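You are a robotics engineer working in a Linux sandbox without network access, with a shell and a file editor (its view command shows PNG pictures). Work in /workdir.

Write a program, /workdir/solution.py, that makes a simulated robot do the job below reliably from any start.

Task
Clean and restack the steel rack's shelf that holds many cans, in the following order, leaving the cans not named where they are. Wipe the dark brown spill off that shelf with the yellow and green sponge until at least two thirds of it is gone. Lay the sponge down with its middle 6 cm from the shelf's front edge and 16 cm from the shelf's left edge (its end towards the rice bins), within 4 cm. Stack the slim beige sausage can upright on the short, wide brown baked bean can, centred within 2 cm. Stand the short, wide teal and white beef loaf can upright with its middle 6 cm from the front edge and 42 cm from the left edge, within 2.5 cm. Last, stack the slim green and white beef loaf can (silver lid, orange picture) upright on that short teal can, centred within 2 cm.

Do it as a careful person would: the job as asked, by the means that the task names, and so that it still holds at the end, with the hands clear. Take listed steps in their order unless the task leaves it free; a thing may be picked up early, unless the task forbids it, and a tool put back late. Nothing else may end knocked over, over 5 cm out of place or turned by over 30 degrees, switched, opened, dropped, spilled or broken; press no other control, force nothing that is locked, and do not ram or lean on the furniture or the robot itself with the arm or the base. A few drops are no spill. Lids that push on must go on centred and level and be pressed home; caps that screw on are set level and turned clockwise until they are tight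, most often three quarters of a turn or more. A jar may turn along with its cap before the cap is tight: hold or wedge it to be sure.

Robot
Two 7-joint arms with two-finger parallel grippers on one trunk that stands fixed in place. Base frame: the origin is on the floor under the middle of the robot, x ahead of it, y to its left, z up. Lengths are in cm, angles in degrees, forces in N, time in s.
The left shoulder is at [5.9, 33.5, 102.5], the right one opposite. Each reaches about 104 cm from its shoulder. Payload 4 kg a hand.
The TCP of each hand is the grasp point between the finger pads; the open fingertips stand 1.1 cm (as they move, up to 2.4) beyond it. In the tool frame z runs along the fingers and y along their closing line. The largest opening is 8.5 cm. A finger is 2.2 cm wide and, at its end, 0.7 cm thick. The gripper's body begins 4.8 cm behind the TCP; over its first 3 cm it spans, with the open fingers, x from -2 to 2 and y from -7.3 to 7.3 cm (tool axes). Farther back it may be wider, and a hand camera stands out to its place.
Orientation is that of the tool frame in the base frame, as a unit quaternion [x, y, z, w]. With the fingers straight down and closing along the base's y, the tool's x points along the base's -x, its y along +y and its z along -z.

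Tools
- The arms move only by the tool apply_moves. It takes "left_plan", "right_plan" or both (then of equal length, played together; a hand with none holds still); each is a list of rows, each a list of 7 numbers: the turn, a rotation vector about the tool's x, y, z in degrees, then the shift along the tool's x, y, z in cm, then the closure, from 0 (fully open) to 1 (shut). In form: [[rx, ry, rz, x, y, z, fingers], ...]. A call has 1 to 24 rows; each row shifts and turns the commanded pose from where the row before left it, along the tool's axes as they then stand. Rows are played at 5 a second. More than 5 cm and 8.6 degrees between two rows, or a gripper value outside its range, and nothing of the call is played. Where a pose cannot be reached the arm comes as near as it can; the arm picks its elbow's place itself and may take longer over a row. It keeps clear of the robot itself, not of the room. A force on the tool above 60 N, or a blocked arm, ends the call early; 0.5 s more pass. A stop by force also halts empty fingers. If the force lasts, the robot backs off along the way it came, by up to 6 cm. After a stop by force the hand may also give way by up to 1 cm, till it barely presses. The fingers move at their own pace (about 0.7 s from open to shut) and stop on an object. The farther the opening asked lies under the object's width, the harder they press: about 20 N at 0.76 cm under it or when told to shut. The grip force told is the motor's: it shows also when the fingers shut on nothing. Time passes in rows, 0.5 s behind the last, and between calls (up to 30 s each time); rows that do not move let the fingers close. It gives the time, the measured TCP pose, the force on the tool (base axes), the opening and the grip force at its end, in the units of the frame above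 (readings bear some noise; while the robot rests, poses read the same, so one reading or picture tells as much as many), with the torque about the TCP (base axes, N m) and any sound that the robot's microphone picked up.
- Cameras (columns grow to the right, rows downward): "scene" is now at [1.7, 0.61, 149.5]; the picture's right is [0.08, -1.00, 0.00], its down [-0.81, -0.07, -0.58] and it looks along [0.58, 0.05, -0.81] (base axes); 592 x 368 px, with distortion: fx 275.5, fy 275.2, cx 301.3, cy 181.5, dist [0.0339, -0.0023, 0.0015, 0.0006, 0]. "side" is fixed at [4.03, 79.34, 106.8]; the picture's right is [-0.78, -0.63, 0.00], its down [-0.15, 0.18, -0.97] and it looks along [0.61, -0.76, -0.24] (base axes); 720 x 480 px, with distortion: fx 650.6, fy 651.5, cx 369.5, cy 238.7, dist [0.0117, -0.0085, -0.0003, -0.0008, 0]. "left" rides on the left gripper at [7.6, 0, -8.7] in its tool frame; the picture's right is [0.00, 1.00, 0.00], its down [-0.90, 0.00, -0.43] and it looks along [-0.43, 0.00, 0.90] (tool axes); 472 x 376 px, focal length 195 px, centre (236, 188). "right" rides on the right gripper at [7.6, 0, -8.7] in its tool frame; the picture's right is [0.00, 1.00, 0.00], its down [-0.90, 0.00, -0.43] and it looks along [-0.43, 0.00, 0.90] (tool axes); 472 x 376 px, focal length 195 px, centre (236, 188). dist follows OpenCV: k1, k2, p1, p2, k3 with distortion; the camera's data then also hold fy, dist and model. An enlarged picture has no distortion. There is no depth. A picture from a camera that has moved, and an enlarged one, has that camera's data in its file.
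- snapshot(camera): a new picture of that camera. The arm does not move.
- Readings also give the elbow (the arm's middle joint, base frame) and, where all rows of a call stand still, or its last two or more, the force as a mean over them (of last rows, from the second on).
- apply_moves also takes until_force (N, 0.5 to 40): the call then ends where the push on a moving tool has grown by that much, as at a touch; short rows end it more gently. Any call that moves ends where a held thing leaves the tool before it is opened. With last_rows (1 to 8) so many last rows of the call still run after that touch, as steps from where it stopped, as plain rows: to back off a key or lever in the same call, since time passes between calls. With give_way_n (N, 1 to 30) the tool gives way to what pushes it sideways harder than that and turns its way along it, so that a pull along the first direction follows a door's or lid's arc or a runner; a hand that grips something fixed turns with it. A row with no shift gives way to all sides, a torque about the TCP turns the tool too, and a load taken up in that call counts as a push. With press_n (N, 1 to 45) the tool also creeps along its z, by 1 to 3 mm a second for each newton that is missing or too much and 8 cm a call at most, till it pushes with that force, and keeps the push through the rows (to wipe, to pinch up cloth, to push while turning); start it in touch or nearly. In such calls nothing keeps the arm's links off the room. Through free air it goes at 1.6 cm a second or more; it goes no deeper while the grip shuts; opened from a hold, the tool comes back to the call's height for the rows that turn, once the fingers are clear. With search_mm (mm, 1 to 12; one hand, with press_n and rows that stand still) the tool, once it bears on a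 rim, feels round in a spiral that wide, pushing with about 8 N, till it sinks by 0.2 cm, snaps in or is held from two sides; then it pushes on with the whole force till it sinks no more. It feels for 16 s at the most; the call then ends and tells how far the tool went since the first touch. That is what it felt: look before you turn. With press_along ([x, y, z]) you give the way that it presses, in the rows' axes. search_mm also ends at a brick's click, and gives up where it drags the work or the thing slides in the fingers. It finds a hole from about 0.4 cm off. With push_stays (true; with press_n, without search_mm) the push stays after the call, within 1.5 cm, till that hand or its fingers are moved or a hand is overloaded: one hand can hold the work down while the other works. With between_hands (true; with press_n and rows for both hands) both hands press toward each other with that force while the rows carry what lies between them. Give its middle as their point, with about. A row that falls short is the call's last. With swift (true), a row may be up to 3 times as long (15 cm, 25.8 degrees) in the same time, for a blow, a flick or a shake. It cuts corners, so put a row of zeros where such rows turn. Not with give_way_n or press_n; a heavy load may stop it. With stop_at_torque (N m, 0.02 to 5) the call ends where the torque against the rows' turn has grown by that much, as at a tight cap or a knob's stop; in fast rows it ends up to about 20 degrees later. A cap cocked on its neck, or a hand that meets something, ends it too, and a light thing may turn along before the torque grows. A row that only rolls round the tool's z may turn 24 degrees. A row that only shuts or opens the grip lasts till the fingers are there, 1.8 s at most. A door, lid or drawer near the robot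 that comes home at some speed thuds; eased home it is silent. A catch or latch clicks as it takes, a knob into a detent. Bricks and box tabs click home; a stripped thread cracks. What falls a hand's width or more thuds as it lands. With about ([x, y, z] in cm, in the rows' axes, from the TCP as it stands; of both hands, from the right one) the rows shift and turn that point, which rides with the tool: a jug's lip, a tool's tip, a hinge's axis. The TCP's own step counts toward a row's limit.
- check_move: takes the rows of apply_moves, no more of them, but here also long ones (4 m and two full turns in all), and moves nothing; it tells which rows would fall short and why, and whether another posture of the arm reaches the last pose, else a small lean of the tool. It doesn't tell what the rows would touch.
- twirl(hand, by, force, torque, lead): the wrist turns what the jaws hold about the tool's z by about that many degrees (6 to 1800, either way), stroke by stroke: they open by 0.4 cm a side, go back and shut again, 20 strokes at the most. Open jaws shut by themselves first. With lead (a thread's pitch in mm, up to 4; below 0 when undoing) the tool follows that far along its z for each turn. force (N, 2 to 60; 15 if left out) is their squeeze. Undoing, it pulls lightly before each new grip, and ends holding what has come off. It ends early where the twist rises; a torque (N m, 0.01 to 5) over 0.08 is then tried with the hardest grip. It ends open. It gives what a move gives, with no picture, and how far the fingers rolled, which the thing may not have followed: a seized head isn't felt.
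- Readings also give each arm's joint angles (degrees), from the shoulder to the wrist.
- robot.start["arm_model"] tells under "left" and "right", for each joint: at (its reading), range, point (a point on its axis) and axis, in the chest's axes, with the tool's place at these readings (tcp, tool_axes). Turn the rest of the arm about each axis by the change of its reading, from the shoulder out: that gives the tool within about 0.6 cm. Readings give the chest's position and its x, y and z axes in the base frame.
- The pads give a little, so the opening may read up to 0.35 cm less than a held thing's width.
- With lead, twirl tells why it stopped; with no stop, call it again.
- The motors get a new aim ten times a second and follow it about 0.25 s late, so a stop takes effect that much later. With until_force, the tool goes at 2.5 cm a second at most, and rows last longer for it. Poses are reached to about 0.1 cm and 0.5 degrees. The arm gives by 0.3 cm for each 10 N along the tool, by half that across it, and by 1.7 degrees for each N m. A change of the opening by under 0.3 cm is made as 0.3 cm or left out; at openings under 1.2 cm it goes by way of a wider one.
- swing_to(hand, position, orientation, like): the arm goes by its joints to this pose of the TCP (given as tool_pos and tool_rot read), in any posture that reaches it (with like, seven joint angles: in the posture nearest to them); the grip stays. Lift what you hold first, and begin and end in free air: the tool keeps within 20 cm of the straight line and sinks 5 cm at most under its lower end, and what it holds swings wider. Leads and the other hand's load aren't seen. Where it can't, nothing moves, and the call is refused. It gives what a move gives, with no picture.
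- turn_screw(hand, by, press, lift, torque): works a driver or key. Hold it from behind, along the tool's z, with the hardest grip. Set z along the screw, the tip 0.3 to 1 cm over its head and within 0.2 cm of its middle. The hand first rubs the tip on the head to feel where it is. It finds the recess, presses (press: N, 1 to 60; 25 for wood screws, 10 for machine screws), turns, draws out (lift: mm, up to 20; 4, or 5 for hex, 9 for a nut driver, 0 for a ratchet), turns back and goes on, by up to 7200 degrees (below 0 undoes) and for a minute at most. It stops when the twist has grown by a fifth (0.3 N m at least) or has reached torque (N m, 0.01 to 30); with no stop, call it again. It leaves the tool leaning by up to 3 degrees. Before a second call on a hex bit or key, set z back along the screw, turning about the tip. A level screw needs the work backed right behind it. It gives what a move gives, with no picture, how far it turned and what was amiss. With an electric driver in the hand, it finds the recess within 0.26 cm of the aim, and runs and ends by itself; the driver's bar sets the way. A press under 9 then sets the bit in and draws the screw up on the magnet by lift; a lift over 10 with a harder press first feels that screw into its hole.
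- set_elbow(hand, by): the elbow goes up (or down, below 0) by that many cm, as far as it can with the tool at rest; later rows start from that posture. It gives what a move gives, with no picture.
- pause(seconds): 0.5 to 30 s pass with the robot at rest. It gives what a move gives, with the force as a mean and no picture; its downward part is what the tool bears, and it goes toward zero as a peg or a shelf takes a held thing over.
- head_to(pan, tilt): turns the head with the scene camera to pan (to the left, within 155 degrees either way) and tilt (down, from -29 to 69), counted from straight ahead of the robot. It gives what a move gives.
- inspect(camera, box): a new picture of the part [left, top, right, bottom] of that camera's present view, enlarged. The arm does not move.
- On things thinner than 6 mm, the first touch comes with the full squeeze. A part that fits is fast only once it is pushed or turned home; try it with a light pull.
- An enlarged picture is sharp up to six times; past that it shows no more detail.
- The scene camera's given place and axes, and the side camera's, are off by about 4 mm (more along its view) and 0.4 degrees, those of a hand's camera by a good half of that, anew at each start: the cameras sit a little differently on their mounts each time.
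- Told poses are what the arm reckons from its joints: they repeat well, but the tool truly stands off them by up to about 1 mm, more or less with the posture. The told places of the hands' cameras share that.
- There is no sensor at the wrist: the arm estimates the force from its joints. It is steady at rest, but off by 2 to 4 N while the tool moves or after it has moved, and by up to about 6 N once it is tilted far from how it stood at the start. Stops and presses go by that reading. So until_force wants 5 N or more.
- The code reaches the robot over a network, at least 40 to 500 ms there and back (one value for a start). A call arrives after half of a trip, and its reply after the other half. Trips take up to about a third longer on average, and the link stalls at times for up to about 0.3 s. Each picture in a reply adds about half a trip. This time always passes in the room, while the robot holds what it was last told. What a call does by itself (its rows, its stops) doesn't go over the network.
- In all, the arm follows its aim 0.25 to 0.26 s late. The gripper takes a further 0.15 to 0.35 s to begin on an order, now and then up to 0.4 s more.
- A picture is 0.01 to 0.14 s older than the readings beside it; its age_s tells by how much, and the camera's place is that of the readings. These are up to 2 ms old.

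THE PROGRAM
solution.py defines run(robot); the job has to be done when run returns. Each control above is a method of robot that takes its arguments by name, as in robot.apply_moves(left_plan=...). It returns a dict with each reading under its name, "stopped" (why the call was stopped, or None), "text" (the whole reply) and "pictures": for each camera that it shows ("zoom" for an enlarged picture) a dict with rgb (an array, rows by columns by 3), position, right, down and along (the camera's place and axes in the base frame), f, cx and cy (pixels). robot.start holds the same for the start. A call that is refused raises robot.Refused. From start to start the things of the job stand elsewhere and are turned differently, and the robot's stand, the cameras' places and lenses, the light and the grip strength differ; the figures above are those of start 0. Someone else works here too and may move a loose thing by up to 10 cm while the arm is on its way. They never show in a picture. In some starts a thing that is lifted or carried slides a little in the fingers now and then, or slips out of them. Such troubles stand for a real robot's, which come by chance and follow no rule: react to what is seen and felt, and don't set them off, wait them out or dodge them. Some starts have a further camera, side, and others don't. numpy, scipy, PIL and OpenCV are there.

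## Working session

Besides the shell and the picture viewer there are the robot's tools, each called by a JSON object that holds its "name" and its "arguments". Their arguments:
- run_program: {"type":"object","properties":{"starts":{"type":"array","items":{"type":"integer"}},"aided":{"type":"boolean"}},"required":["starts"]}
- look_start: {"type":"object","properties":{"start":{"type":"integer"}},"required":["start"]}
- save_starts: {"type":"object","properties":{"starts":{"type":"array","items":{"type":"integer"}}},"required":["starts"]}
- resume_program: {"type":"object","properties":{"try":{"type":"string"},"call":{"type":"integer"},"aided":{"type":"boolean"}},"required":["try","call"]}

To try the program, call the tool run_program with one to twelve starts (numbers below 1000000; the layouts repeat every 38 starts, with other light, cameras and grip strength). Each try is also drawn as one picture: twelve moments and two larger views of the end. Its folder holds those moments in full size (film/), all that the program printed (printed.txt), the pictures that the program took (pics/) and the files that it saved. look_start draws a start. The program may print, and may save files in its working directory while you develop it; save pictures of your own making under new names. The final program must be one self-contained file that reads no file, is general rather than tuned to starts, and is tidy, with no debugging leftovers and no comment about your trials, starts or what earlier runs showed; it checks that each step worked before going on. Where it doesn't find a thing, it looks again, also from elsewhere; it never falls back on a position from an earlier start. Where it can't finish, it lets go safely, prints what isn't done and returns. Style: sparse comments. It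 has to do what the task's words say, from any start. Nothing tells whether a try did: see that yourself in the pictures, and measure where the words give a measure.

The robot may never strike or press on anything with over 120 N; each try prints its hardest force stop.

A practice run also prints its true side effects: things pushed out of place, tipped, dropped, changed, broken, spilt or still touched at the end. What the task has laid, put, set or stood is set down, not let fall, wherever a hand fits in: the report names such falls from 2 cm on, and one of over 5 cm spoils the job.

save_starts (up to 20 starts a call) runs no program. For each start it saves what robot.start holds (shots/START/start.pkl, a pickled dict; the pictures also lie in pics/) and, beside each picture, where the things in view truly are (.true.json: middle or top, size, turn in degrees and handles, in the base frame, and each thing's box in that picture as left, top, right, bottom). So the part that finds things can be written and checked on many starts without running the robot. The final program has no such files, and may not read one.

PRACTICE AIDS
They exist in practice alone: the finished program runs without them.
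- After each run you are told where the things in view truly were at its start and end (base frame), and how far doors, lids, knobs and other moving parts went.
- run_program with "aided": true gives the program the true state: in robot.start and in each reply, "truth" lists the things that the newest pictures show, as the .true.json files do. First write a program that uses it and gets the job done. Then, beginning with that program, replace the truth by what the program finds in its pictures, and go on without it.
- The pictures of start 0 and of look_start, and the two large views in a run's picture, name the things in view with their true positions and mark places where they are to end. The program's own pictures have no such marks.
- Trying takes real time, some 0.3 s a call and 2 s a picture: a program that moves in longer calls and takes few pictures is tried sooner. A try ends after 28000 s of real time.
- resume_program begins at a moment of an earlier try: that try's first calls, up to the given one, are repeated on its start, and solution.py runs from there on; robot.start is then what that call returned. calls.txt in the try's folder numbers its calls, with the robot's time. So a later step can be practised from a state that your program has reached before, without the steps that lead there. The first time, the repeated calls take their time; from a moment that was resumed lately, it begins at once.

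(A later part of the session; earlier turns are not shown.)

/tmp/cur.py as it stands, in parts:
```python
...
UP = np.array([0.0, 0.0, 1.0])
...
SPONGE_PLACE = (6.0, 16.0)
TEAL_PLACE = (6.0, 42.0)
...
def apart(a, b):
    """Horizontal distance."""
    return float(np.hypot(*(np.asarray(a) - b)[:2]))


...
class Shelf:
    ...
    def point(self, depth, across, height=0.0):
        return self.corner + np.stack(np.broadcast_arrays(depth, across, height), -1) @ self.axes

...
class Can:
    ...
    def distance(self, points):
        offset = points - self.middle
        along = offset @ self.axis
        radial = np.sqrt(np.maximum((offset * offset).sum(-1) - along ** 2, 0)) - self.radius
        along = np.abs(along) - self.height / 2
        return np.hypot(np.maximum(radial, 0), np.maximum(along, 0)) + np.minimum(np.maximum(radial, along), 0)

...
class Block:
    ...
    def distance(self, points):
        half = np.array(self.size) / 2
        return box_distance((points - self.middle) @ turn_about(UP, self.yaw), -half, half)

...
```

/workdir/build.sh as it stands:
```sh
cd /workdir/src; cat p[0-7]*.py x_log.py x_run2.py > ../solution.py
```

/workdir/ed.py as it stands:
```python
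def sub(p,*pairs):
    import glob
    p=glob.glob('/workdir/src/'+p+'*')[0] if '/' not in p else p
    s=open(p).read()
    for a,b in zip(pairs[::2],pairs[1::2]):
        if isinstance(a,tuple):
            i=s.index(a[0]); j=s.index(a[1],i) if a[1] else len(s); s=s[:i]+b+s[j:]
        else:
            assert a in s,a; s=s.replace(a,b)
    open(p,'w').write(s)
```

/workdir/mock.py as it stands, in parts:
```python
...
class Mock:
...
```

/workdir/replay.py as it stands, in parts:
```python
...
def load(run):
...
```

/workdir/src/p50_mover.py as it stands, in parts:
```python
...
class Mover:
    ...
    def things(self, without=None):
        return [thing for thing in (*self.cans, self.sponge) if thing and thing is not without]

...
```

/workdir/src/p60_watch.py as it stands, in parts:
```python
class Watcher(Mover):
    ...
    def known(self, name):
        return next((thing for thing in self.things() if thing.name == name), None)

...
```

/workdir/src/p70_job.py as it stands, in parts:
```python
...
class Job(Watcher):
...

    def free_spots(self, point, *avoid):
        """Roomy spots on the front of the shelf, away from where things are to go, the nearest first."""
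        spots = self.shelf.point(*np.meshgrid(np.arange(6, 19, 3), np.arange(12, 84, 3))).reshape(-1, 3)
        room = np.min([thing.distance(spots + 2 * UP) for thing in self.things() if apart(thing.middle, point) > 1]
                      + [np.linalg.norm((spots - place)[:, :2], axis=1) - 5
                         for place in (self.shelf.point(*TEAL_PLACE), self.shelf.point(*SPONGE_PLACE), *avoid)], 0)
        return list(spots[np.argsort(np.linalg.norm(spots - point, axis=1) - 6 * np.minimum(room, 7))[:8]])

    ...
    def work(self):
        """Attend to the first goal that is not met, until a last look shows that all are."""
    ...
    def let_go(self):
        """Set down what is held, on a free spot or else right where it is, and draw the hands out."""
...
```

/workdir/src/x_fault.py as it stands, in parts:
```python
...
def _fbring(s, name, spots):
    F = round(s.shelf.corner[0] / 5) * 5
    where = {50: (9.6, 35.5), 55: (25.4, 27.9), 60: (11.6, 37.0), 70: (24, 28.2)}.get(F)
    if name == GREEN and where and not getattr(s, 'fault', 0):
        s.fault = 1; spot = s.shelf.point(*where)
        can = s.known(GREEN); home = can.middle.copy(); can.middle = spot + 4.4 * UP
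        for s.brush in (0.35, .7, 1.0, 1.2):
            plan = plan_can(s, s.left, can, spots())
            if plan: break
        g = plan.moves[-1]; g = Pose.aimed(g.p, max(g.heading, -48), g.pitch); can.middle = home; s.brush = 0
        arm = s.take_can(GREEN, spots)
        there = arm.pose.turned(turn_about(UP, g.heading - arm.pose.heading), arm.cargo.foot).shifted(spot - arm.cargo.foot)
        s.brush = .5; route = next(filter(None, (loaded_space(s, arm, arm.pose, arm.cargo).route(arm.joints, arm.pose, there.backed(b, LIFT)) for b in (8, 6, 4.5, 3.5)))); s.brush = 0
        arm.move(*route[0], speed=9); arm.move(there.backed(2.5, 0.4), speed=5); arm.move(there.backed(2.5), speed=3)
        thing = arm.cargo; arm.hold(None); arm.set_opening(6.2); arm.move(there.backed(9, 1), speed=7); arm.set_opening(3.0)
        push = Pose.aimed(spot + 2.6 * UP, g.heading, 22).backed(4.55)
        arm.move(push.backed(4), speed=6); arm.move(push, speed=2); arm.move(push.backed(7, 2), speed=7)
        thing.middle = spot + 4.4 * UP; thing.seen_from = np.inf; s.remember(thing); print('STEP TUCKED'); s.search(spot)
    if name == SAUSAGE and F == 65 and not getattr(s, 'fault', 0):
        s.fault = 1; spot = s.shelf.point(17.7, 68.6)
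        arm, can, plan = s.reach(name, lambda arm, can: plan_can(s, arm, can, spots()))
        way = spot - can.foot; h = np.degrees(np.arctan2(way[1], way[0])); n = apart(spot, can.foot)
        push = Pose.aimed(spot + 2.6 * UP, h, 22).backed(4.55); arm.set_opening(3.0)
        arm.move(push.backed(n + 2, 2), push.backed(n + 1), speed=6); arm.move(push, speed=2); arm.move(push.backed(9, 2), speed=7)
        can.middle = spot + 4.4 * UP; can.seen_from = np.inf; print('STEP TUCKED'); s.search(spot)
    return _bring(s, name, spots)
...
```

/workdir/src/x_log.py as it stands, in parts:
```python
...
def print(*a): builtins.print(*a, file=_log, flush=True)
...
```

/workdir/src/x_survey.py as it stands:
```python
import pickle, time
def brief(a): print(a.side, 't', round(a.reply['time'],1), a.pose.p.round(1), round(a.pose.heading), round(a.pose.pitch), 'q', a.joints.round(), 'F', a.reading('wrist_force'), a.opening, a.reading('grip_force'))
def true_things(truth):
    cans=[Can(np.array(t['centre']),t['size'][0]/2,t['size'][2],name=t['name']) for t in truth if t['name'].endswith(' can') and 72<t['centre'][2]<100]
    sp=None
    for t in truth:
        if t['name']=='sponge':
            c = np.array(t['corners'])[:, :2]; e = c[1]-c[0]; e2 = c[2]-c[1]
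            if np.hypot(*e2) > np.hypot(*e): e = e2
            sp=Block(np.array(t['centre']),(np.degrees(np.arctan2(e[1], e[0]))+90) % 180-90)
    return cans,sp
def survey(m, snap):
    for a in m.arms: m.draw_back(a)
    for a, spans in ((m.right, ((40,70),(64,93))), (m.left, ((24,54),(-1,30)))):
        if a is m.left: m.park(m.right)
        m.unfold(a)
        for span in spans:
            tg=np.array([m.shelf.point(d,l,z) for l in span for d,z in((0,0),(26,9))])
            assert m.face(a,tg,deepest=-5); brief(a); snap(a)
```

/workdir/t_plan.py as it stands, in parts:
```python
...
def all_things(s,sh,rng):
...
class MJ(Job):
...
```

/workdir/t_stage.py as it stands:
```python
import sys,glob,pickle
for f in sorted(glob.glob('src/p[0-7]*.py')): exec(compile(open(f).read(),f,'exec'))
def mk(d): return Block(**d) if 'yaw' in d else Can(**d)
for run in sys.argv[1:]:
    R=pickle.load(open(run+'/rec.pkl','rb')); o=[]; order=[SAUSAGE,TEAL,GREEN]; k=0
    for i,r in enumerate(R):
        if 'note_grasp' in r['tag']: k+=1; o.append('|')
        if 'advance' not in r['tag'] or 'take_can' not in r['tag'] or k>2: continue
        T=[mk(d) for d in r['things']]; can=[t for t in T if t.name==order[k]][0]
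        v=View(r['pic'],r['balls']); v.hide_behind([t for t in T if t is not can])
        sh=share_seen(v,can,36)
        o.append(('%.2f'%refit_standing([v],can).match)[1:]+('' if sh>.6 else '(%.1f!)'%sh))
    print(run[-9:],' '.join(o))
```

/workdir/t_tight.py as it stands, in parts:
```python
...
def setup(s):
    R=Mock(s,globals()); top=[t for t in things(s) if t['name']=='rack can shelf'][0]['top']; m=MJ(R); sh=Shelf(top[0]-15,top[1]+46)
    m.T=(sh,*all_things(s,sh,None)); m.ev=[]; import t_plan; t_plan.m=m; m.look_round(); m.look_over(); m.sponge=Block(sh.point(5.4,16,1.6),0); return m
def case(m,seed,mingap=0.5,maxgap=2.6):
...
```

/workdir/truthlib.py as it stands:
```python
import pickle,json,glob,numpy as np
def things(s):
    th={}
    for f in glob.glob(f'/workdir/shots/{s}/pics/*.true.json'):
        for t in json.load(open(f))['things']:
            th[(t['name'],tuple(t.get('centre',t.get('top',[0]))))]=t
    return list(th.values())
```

```bash
cd /workdir && python - <<'E'
from ed import sub
sub('/workdir/t_stage.py',"        if 'note_grasp' in r['tag']","        if 'put' in r['tag'] or 'all_as_known' in r['tag']: go=True\n        if 'note_grasp' in r['tag']","'take_can' not in r['tag']","not go","k=0\n","k=0; go=False\n")
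E
OMP_NUM_THREADS=1 python t_stage.py runs/019_*
```

```text
9_start17 .57 .56 .60 .65 .66 .67 .61 .63 .62 .68 | .62 .64 .65 .70 .60 .58 .57 .59 .64 | .62 .60 .51 .50 .57 .59 .66 |
_start207 .59 .59 .58 .63 .67 .68 .63 .63 .65 .60 | .63 .65 .69 .67 .66 .60 .65 .60 .68 | .70 .62 .56 .58 .58 .70 .67 |
_start208 .58 .53 .57 .61 .54 .52 .58 .57 | .71 .68 .69 .63 .56 .57 .64 .67 | .70 .67 .67 .67 .65 .70 .71 |
_start211 .64 .63 .63 .63 .65 .65 .65 .74 .66 | .66 .66 .63 .60 .59 .64 .67 | .62 .63 .71 .69 .63 .66 .61 .66 |
_start214 .66 .62 .64 .57 .58 .60 .67 .67 | .62 .69 .74 .67 .67 .61 .65 .70 | .61 .71 .59 .54 .60 .60 .66 |
_start216 .59 .59 .60 .61 .60 .56 .61 .61 | .65 .70 .70 .61 .63 .63 .59 .58 .59 | .53 .54 .55 .58 .54 .51 .52 .62 |
_start219 .59 .56 .56 .56 .53 .58 .60 .63 .61 | .60 .65 .63 .69 .61 .56 .56 .53 .70 | .62 .68 .66 .61 .55 .67 .73 |
_start222 .62 .58 .18 .62 .59 .65 .64 .61 .62 .60 .64 | .61 .63 .68 .72 .67 .66 .59 .62 .61 | .53 .54 .55 .53 .52 .57 .63 .64 |
_start225 .61 .64 .59 .56 .62 .60 .64 .66 | .64 .66 .68 .68 .65 .61 .61 .64 | .72 .67 .64 .61 .61 .63 .65 |
_start226 .58 .49 .53 .60 .60 .52 .57 | .64 .64 .62 .61 .56 .61 .59 .64 | .74 .70 .69 .67 .59 .59 .57 |
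9_start28 .60 .58 .57 .62 .58 .60 .58 | .57 .59 .69 .61 .60 .59 .62 .60 .65 | .71 .69 .66 .63 .60 .65 .67 |
19_start3 .00(0.0!) .27(0.2!) .50(0.4!) .63 .66 .65 .68 .63 .65 .67 .65 .63 .63 | .65 .64 .73 .14 .62 .60 .61 .72 .60 .58 .59 .61 .61 | .69 .64 .61 .62 .59 .59 .65 |
```

```bash
cd /workdir && cat > t_full_tight.py <<'E'
import t_plan
from t_plan import *
import t_tight
for s,seed in [tuple(map(int,a.split(':'))) for a in sys.argv[1:]]:
    m0=t_tight.setup(s); t,gaps=t_tight.case(m0,seed); name,where=t.name,t.middle.copy()
    R=Mock(s,vars(t_plan)); sh=m0.shelf
    class D(MJ):
        done=0
        def bring(self,n,spots):
            if n==name and not self.done: self.done=1; self.known(n).middle=where
            super().bring(n,spots)
    m=D(R); t_plan.m=m; m.T=(sh,*all_things(s,sh,None)); m.ev=[]; t0=time.time()
    try: m.work(); res='ok'
    except Failed as e: res='FAIL '+str(e); m.let_go()
    print(s,seed,name[:2],res,' '.join(e for e in m.ev[2:] if e[0]!='!'),'%.0fs'%(time.time()-t0),flush=True)
E
export OMP_NUM_THREADS=1; (python t_full_tight.py 0:15 0:23 5:519 5:525 7:731 19:1937 > /tmp/a.txt 2>&1 &  python t_full_tight.py 11:1104 11:1113 11:1131 11:1133 19:1919 19:1927 > /tmp/b.txt 2>&1; wait); cat /tmp/a.txt /tmp/b.txt
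```

```text
0 15 sa ok spL55/42<0,0 spL10/45 >6,16 ROOM teR6/20 >15,81 ROOM saR32/35n >6,72 saR6/13 >16,60 teR-18/20 >6,42 grL-12/13 >6,42 v4 29s
0 23 gr ok spL55/42<0,0 spL10/45 >6,16 saR-24/13 >16,60 teR0/20 >6,42 ROOM ROOM grL-52/13n >6,42 v4 31s
5 519 sa ok spL-35/45 >6,16 ROOM teR18/20 >12,81 saR8/13n >16,60 teR-24/20 >6,42 grL-12/13 >6,42 v4 20s
5 525 sa FAIL no free way to take the sausage can spL-35/45 >6,16 ROOM teR6/20 >12,78 ROOM teR-6/20 >12,78 ROOM teR-6/20 >12,78 ROOM teR-6/20 >12,78 ROOM teR-6/20 >12,78 ROOM teR-6/20 >12,78 ROOM teR-6/20 >12,78 27s
7 731 gr ok spL66/32 >6,16 saR-36/13 >18,58 teR0/20 >6,42 ROOM ROOM ROOM grL-8/13n >6,42 v4 22s
19 1937 gr FAIL no free way to take the green beef loaf can spL-52/45 >6,16 saR-36/13 >15,56 teR0/20 >6,42 ROOM ROOM ROOM ROOM ROOM ROOM ROOM 18s
11 1104 sa ok spL59/38 >6,16 ROOM teR18/27 >12,81 saR12/13n >16,61 teR-24/20 >6,42 grL-12/13 >6,42 v3 27s
11 1113 sa FAIL no free way to take the sausage can spL59/38 >6,16 ROOM teR0/20 >15,78 ROOM teR0/20 >15,78 ROOM teR0/20 >15,78 ROOM teR0/20 >15,78 ROOM teR0/20 >15,78 ROOM teR0/20 >15,78 ROOM teR0/20 >15,78 40s
11 1131 sa FAIL no free way to take the sausage can spL59/38 >6,16 ROOM teR6/20 >12,78 ROOM teR0/20 >12,78 ROOM teR0/20 >12,78 ROOM teR0/20 >12,78 ROOM teR0/20 >12,78 ROOM teR0/20 >12,78 ROOM teR0/20 >12,78 40s
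11 1133 gr ok spL59/38 >6,16 saR-24/13 >16,61 teR0/20 >6,42 ROOM grL-56/20n >6,42 v3 29s
19 1919 gr ok spL-52/45 >6,16 saR-36/13 >15,56 teR0/20 >6,42 ROOM ROOM ROOM grL-52/20n >6,42 v4 21s
19 1927 te ok spL-52/45 >6,16 saR-36/13 >15,56 ROOM ROOM teR8/20n >6,42 grL-12/13 >6,42 v4 16s
```

```bash
cd /workdir && python - <<'E'
from ed import sub
sub('p70',('    def free_spots','        return list(spots[np.argsort'),'''    def free_spots(self, point, *crowded):
        """Roomy spots on the front of the shelf, away from where things are to go, the nearest first."""
        spots = self.shelf.point(*np.meshgrid(np.arange(6, 19, 3), np.arange(12, 84, 3))).reshape(-1, 3)
        kept = [(self.shelf.point(*place), 5) for place in (TEAL_PLACE, SPONGE_PLACE)]
        kept += [(place, 11) for place in crowded]
        room = np.min([thing.distance(spots + 2 * UP) for thing in self.things() if apart(thing.middle, point) > 1]
                      + [np.linalg.norm((spots - place)[:, :2], axis=1) - radius for place, radius in kept], 0)
''')
E
export OMP_NUM_THREADS=1; (python t_full_tight.py 0:15 0:0 5:519 5:525 5:504 32:3216 > /tmp/a.txt 2>&1 &  python t_full_tight.py 11:1104 11:1113 11:1131 11:1122 7:708 7:729 > /tmp/b.txt 2>&1; wait); cat /tmp/a.txt /tmp/b.txt
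```

```text
0 15 sa ok spL55/42<0,0 spL10/45 >6,16 ROOM teR6/20 >6,81 ROOM saR32/27n >6,54 saR18/13 >16,60 teR-24/13 >6,42 grL-12/13 >6,42 v4 28s
0 0 sa ok spL55/42<0,0 spL10/45 >6,16 ROOM teR18/13 >6,81 saR12/20n >16,60 teR-24/13 >6,42 grL-12/13 >6,42 v4 23s
5 519 sa ok spL-35/45 >6,16 ROOM teR18/20 >6,81 saR12/20n >16,60 teR-24/13 >6,42 grL-12/13 >6,42 v4 17s
5 525 sa ok spL-35/45 >6,16 ROOM teR6/20 >6,81 ROOM ROOM saR16/13n >16,60 teR-24/13 >6,42 grL-12/13 >6,42 v4 22s
5 504 sa ok spL-35/45 >6,16 ROOM teR18/13 >6,81 saR6/13n >16,60 teR-24/13 >6,42 grL-12/13 >6,42 v4 18s
32 3216 sa ok spL69/32 >6,16 ROOM teR18/13 >6,81 saR-12/13 >14,56 teR-24/13 >6,42 grL-12/13 >6,42 v4 19s
11 1104 sa ok spL59/38 >6,16 ROOM teR18/27 >6,81 saR12/20n >16,61 teR-24/13 >6,42 grL-12/13 >6,42 v3 26s
11 1113 sa FAIL no free way to take the sausage can spL59/38 >6,16 ROOM teR0/20 >9,81 ROOM ROOM ROOM ROOM ROOM ROOM 31s
11 1131 sa ok spL59/38 >6,16 ROOM teR6/20 >6,81 ROOM ROOM saR16/20n >16,61 teR-24/13 >6,42 grL-12/13 >6,42 v3 34s
11 1122 sa ok spL59/38 >6,16 ROOM teR18/27 >6,81 saR18/27n >16,61 teR-24/13 >6,42 grL-12/13 >6,42 v3 28s
7 708 sa ok spL66/32 >6,16 ROOM teR12/20 >6,81 saR-6/13 >18,58 teR-24/13 >6,42 grL-12/13 >6,42 v4 19s
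7 729 sa ok spL66/32 >6,16 ROOM ROOM saR16/13n >18,58 teR0/20 >6,42 grL-12/13 >6,42 v4 19s
```

```bash
cd /workdir && export OMP_NUM_THREADS=1; (python t_plan.py $(seq 300 317) > /tmp/a.txt 2>&1 &  python t_plan.py $(seq 318 337) > /tmp/b.txt 2>&1; wait); cat /tmp/a.txt /tmp/b.txt | grep -c " ok "; cat /tmp/a.txt /tmp/b.txt | grep -E "FAIL|ROOM|Error|Trace" | cut -c1-330; sed -i 's/s.shelf.point(17.7, 68.6)/s.shelf.point(18.2, 68.4)/' src/x_fault.py; sh build.sh; cat src/x_fault.py >> solution.py
```

```text
38
313 70 baked[ 9. 62.] ok Pr v6 spL46/42<-24,0 spL-6/45 >6,16 ! to take the sausage can ROOM saR-42/35 >15,51 saR-12/13 >9,62 teR0/20 >6,42 grL-12/13 >6,42 v4 22s 220s
```

{"name": "run_program", "arguments": {"starts": [18,17], "aided": true}}

```text
start 18: the program ran to its end; ended at 330 s after 230 calls; force stops 0; side effects: none; picture: runs/020_start18/film.png
truly, at the start (base frame, cm): sponge middle [78.3, 25.1, 73.8]; rack can shelf top [80.0, -1.0, 72.2], turned -90.0 degrees; sausage can middle [76.3, -24.8, 76.6], turned -54.0 degrees; baked bean can middle [81.0, -15.2, 75.9], turned -60.0 degrees; family size beef loaf can middle [79.6, -31.7, 76.1], turned -116.0 degrees; small beef loaf can middle [82.0, 14.5, 76.6], turned -82.0 degrees; green pea can middle [82.4, 3.6, 76.6], turned -61.0 degrees; tomato mackerel can middle [86.6, -4.2, 110.8], turned -85.0 degrees; tomato sardine can middle [81.8, 38.5, 76.6], turned 21.0 degrees
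truly, at the end (base frame, cm): sponge middle [70.3, 29.3, 73.8]; rack can shelf top [80.0, -1.0, 72.2], turned -90.0 degrees; sausage can middle [81.2, -14.9, 84.1], turned -50.0 degrees; baked bean can middle [81.0, -15.2, 75.9], turned -60.0 degrees; family size beef loaf can middle [70.9, 3.1, 76.1], turned -116.0 degrees; small beef loaf can middle [70.8, 3.1, 84.4], turned -81.0 degrees; tomato sardine can middle [81.8, 38.5, 76.6], turned 21.0 degrees; green pea can middle [82.4, 3.6, 76.6], turned -61.0 degrees; brine sardine can middle [88.0, 25.9, 76.6], turned -41.0 degrees; mixed pea can middle [88.7, -28.2, 76.6], turned -68.0 degrees; tuna can middle [89.3, -41.7, 75.1], turned -121.0 degrees; soy sauce sardine can middle [88.5, 10.0, 76.6], turned -53.0 degrees; chilli sardine can middle [88.4, 34.1, 76.6], turned -83.0 degrees; brine sardine can middle [89.2, -1.0, 76.6], turned -49.0 degrees; vermicelli pack middle [67.8, 38.5, 50.1], turned 0.0 degrees; stick broom middle [83.4, -52.3, 49.5], turned -99.0 degrees
truly, parts that move: scoop well glass lid turns from 0 (shut) to 122 (open) degrees: -0 at the start, -0 to -0 on the way, -0 at the end; red rice glass lid turns from 0 (shut) to 122 (open) degrees: -0 at the start, -0 to -0 on the way, -0 at the end

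start 17: the program ran to its end; ended at 390 s after 234 calls; force stops 0; side effects: none; picture: runs/020_start17/film.png
truly, at the start (base frame, cm): sponge middle [78.6, 31.5, 73.8]; rack can shelf top [85.1, 4.0, 72.2], turned -90.0 degrees; sausage can middle [81.3, -19.8, 76.6], turned -54.0 degrees; baked bean can middle [86.3, -5.5, 75.9], turned -113.0 degrees; family size beef loaf can middle [84.6, -26.7, 76.1], turned -116.0 degrees; small beef loaf can middle [87.0, 19.5, 76.6], turned -82.0 degrees; tomato sardine can middle [86.8, 43.5, 76.6], turned 21.0 degrees
truly, at the end (base frame, cm): sponge middle [75.3, 34.0, 73.8]; rack can shelf top [85.1, 4.0, 72.2], turned -90.0 degrees; sausage can middle [86.4, -5.6, 84.1], turned -42.0 degrees; baked bean can middle [86.3, -5.5, 75.9], turned -113.0 degrees; family size beef loaf can middle [76.1, 7.9, 76.1], turned -99.0 degrees; small beef loaf can middle [76.1, 8.0, 84.4], turned -84.0 degrees; tomato sardine can middle [86.8, 43.5, 76.6], turned 21.0 degrees; green pea can middle [87.4, 8.6, 76.6], turned -61.0 degrees; brine sardine can middle [93.0, 30.9, 76.6], turned -41.0 degrees; mixed pea can middle [93.7, -23.2, 76.6], turned -68.0 degrees; soy sauce sardine can middle [93.5, 15.0, 76.6], turned -53.0 degrees; chilli sardine can middle [93.4, 39.1, 76.6], turned -83.0 degrees; tuna can middle [94.3, -36.7, 75.1], turned -121.0 degrees; soy sauce pouch middle [73.0, -13.2, 47.7], turned -90.0 degrees; brine sardine can middle [94.2, 4.0, 76.6], turned -49.0 degrees; vermicelli pack middle [72.8, 43.5, 50.1], turned 0.0 degrees
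truly, parts that move: scoop well glass lid turns from 0 (shut) to 122 (open) degrees: -0 at the start, -0 to -0 on the way, -0 at the end; red rice glass lid turns from 0 (shut) to 122 (open) degrees: -0 at the start, -0 to -0 on the way, -0 at the end
```

```bash
cd /workdir && python ev.py runs/020_* | sed 's/no free way to take the/NW/g; s/ beef loaf can//g; s/S6:12 .* W/W/' | cut -c1-700; grep -h "true move" runs/020_*/log.txt | grep -v sponge | awk '$NF>6' | cut -c1-120
```

```text
020_start17 F70 W1/33 |sp |sa #90 STOP #90! 6 (right hand): the held thing left the tool; t S3:12 |sa |te #187 STOP #187! 2 (left hand): the arm was blocked; the command #187H1.29[-0.  0. -1.]e[ 0.1 -0.1  0. ] #192H1.23[-0.1  0.1 -1. ]e[ 0.1 -0.   0. ] |gr |LL S4:12
020_start18 F65 W1/34 |sp |TU S3:12 |sa #87!NW sausage can |RO |sa #87!NW sausage can |te |sa |te |gr |LL S4:12
```

```bash
cd /workdir && grep -n "#90 \|#187 " runs/020_start17/log.txt | cut -d: -f1 | while read n; do sed -n "$((n-9)),$((n+5))p" runs/020_start17/log.txt | grep -v "  sponge " | sed "s/ q \[[^]]*\]//" | cut -c1-170; echo; done; python - <<'E'
import pickle
C=pickle.load(open('/workdir/runs/020_start17/calls.pkl','rb'))
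print(C[89][2]['text'][:420]); print([l for l in C[89][2]['text'].split('\n') if 'sound' in l.lower() or 'thud' in l])
E
```

```text
  #81 162s(1) apply r 2 [ 81.2 -19.6  76.7] -30 13 F [-0.7, -1.2, 1.0] 8.52 0.1  
    glance r 27  sa [0. 0.] te [0.  0.1]
  #83 165s(3) apply r 2 [ 81.2 -19.7  76.7] -30 13 F [-0.9, -1.2, 0.9] 5.36 34.0  
  #85 166s(2) apply r 2 [ 81.3 -19.7  78.5] -30 13 F [-1.4, -1.4, -3.1] 5.36 33.8  
      true move sausage can [ 81.3 -19.8  76.6] -> [ 81.4 -19.8  78.4] 0
    held fit 1.43 foot moved [0.03 0.04 0.06] axis [0. 0. 1.] err [-0.1  0.1  0. ] -> [-0.1  0.2  0.1]
  #87 170s(3) apply l 6 [67.9  6.  82.1] -36 18 F [-2.2, -0.3, 2.0] 8.48 0.1  
  #88 171s(1) set_e l 0 [68.   6.1 82.1] -36 18 F [-3.4, -0.5, 2.0] 8.48 0.1  
    glance l 30  
  #90 174s(3) apply r 6 [ 83.4 -13.6  85.9] -16 13 F [-1.7, -3.1, -0.7] 3.28 2.0 stopped in row 6 (right hand): the held thing left the tool; the commanded pose is now th
    TROUBLE stopped in row 6 (right hand): the held thing left the tool; the commanded pose is now the measured one
  #92 178s(2) apply r 2 [ 83.4 -13.6  85.9] -16 13 F [-1.4, -2.7, -0.8] 8.52 0.1  
  #93 182s(3) apply r 8 [ 64.5 -22.   82.2] 0 35 F [-0.8, 0.7, -1.1] 8.52 0.0  
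      true move sausage can [ 81.3 -19.8  78.4] -> [ 83.1 -14.8  76.6] 0
  #95 185s(2) apply r 3 [ 64.4 -14.   82.3] 0 35 F [-0.5, -0.8, -1.1] 8.52 0.1  

  #177 302s(1) apply l 2 [84.6 19.8 77.3] -12 13 F [-3.8, -2.6, 4.4] 8.48 0.0  
    glance l 70  gr [ 0.  -0.1] te [-0.1  0.1]
  #179 304s(1) apply l 2 [87.  19.3 76.7] -12 13 F [-4.5, -2.1, 3.2] 8.48 0.1  
    glance l 71  gr [-0.  -0.1]
  #181 306s(3) apply l 2 [87.  19.4 76.8] -12 13 F [-4.7, -2.4, 3.3] 5.28 33.2  
  #183 309s(3) apply l 2 [87.1 19.4 78.7] -12 13 F [-1.9, -2.0, 5.1] 5.32 34.2  
  #184 310s(2) apply l 2 [86.  22.4 78.6] -4 13 F [-4.0, -1.8, 5.7] 5.32 33.7  
  #185 312s(3) apply l 6 [91.6 22.1 78.6] -4 12 F [-7.6, -1.7, 19.4] 5.32 33.7  
  #186 314s(2) apply l 2 [91.8 22.1 78.4] -4 11 F [-7.7, -0.3, 29.2] 5.32 33.9  
  #187 316s(2) apply l 2 [91.9 22.  77.8] -4 13 F [-5.0, -2.0, 4.1] 5.32 33.2 stopped in row 2 (left hand): the arm was blocked; the commanded pose is now the measured on
    TROUBLE stopped in row 2 (left hand): the arm was blocked; the commanded pose is now the measured one
      true move small beef loaf can [87.  19.4 76.6] -> [91.8 22.1 76.6] 0
    held fit 1.29 foot moved [-0.04  0.03 -0.98] axis [-0. -0.  1.] err [ 0.2 -0.1  1. ] -> [ 0.1 -0.1  0. ]
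  #190 321s(5) apply r 8 [68.  10.  82.3] 36 35 F [-0.5, -1.3, -0.5] 8.52 0.0  {'stops so far': 1}
    glance r 74  te [-0.1  0.1]

time: 174.3
left_tool_pos: [67.94, 6.07, 82.11]
left_tool_rot: [0.77, -0.251, 0.558, 0.179]
left_wrist_force: [-3.3, -0.6, 1.9]
left_ft_torque: [0.49, 0.24, 0.29]
left_opening: 8.48
left_grip_force: 0.1
left_joint angles: [6.5, 61.6, -10.7, 114.2, 21.7, -63.9, 7.7]
left_elbow: [42.82, 29.41, 122.6]
right_tool_pos: [83.44, -13.59, 85.94]
right_tool_rot: [0.774, -0.111, 0.616, 0.089]
right_wrist_force: [-1.7, -3.1, -0.
[]
```

```bash
cd /workdir && cat src/p[0-7]*.py > solution.py && diff final_v1.py solution.py | grep '^[>]' | cut -c3-; awk 'length>120' solution.py; wc -l solution.py; grep -n "open(\|pickle\|truth\|print(" solution.py; python -m pyflakes solution.py 2>&1 | head -3
```

```text
    seen_from: float = np.inf
STAGE = 2.7


        self.brush = 0.0
        """The room that an arm has once the other one has made way; the fingers' backs may brush things a little."""
        return Space(arm, self.shelf, self.things(without), opening - 2 * self.brush, load)
            self.raise_elbow(arm)

    def raise_elbow(self, arm):
        arm.raise_elbow(self.space(arm).elbow_up(arm.joints, arm.pose))

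    def stages(self, arm, waypoints):
        """Cut a way into pieces that take the hand only a few cm at a time where it is as low as the cans."""
        hand, stage, covered = hand_balls(arm.asked_opening), [], 0
        for a, b in zip([arm.pose, *waypoints], waypoints):
            poses = sweep([a, b], 0.5, 2)
            for pose in poses:
                depth, _, height = self.shelf.local(pose.place(hand[:, :3])).T
                low = np.any((depth > 0) & (height - hand[:, 3] < SLIM[1]))
                covered = covered + apart(a.p, b.p) / len(poses) if low else STAGE
                if covered > STAGE and apart(pose.p, waypoints[-1].p) > 0.7:
                    yield [*stage, pose]
                    stage, covered = [], 0
            stage.append(b)
        yield stage

    def lift_clear(self, arm):
        """Raise an empty hand over the cans, since one that has been moved may stand beside it."""
        lift = SHELF_HEIGHT + 13 - arm.pose.p[2]
        for share, back in itertools.product((1, 0.6), (0, 4, 8)):
            above = arm.pose.backed(back, share * lift)
            if lift > 4 and self.space(arm).passable(arm.joints, [arm.pose, above]) is not None:
                arm.move(above, speed=8)
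                return
    plays, shorts, pitches, headings = (1.8, 3.1), (0,), (13, 20, 27, 35), range(-66, 67, 6)
    if tight:
        plays, shorts = ((0.65,), (0.8, 1.35)) if mover.brush else ((1.0,), (0, 0.9))
        pitches, headings = (*pitches, 45), range(-72, 73, 4)
        space, hand = mover.workspace(arm, opening, can), hand_balls(opening)
                    or (can.distance(grasp.place(hand[:, :3])) - hand[:, 3]).min() < 0.35 * min(*plays, 1)):
    def advance(self, arm, waypoints, name, **options):
        """Go towards a thing in stages for as long as it stays; gives what the last look found gone."""
        for stage in self.stages(arm, waypoints):
            arm.move(*stage, **options)
            gone = self.glance(arm)
            if any(thing.name == name for thing in gone):
                break
        return gone

        for arm in arms:
            self.lift_clear(arm)
Goal = namedtuple("Goal", "name words done attempt")
            gone = self.advance(arm, plan.approach, name, speed=12)
            ready = None if gone else arm
            if gone:
                self.search(gone[0].middle)
            else:
                self.raise_elbow(arm)
        gone = self.advance(arm, plan.approach + plan.moves, thing.name, speed=8, within=0.25)
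        thing = self.known(thing.name)
        arm.move(plan.approach[-1], speed=8)
        self.brush = 0.0
    def free_spots(self, point, *crowded):
        kept = [(self.shelf.point(*place), 5) for place in (TEAL_PLACE, SPONGE_PLACE)]
        kept += [(place, 11) for place in crowded]
                      + [np.linalg.norm((spots - place)[:, :2], axis=1) - radius for place, radius in kept], 0)
        """Set aside a can next to a blocked place, of those still to be moved anyway, or else allow a closer fit."""
        waiting = [goal.name for goal in self.goals()[self.progress():]]
        for can in sorted(self.cans, key=lambda can: apart(can.middle, place)):
            if can.name in waiting and not can.stacked and apart(can.middle, place) < 13:
        self.brush = min(self.brush + 0.35, 1.0)
            return Goal(name, f"put the {name} in its place",
            return Goal(name, f"stack the {name} on the {base}",
        return [Goal(SPONGE, "wipe the spill", self.wiped, self.wipe_once), put_at(SPONGE, SPONGE_PLACE, 2.2, 3.3),
1804 solution.py
1804:        print(f"Stopped: {trouble}. Not done: {'; '.join(undone)}.")
python3.13: No module named pyflakes
```

```bash
cd /workdir && cp solution.py final_v2.py && md5sum final_v2.py
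```

```text
ce483e7e3a0b29d4a757694c21a95740  final_v2.py
```

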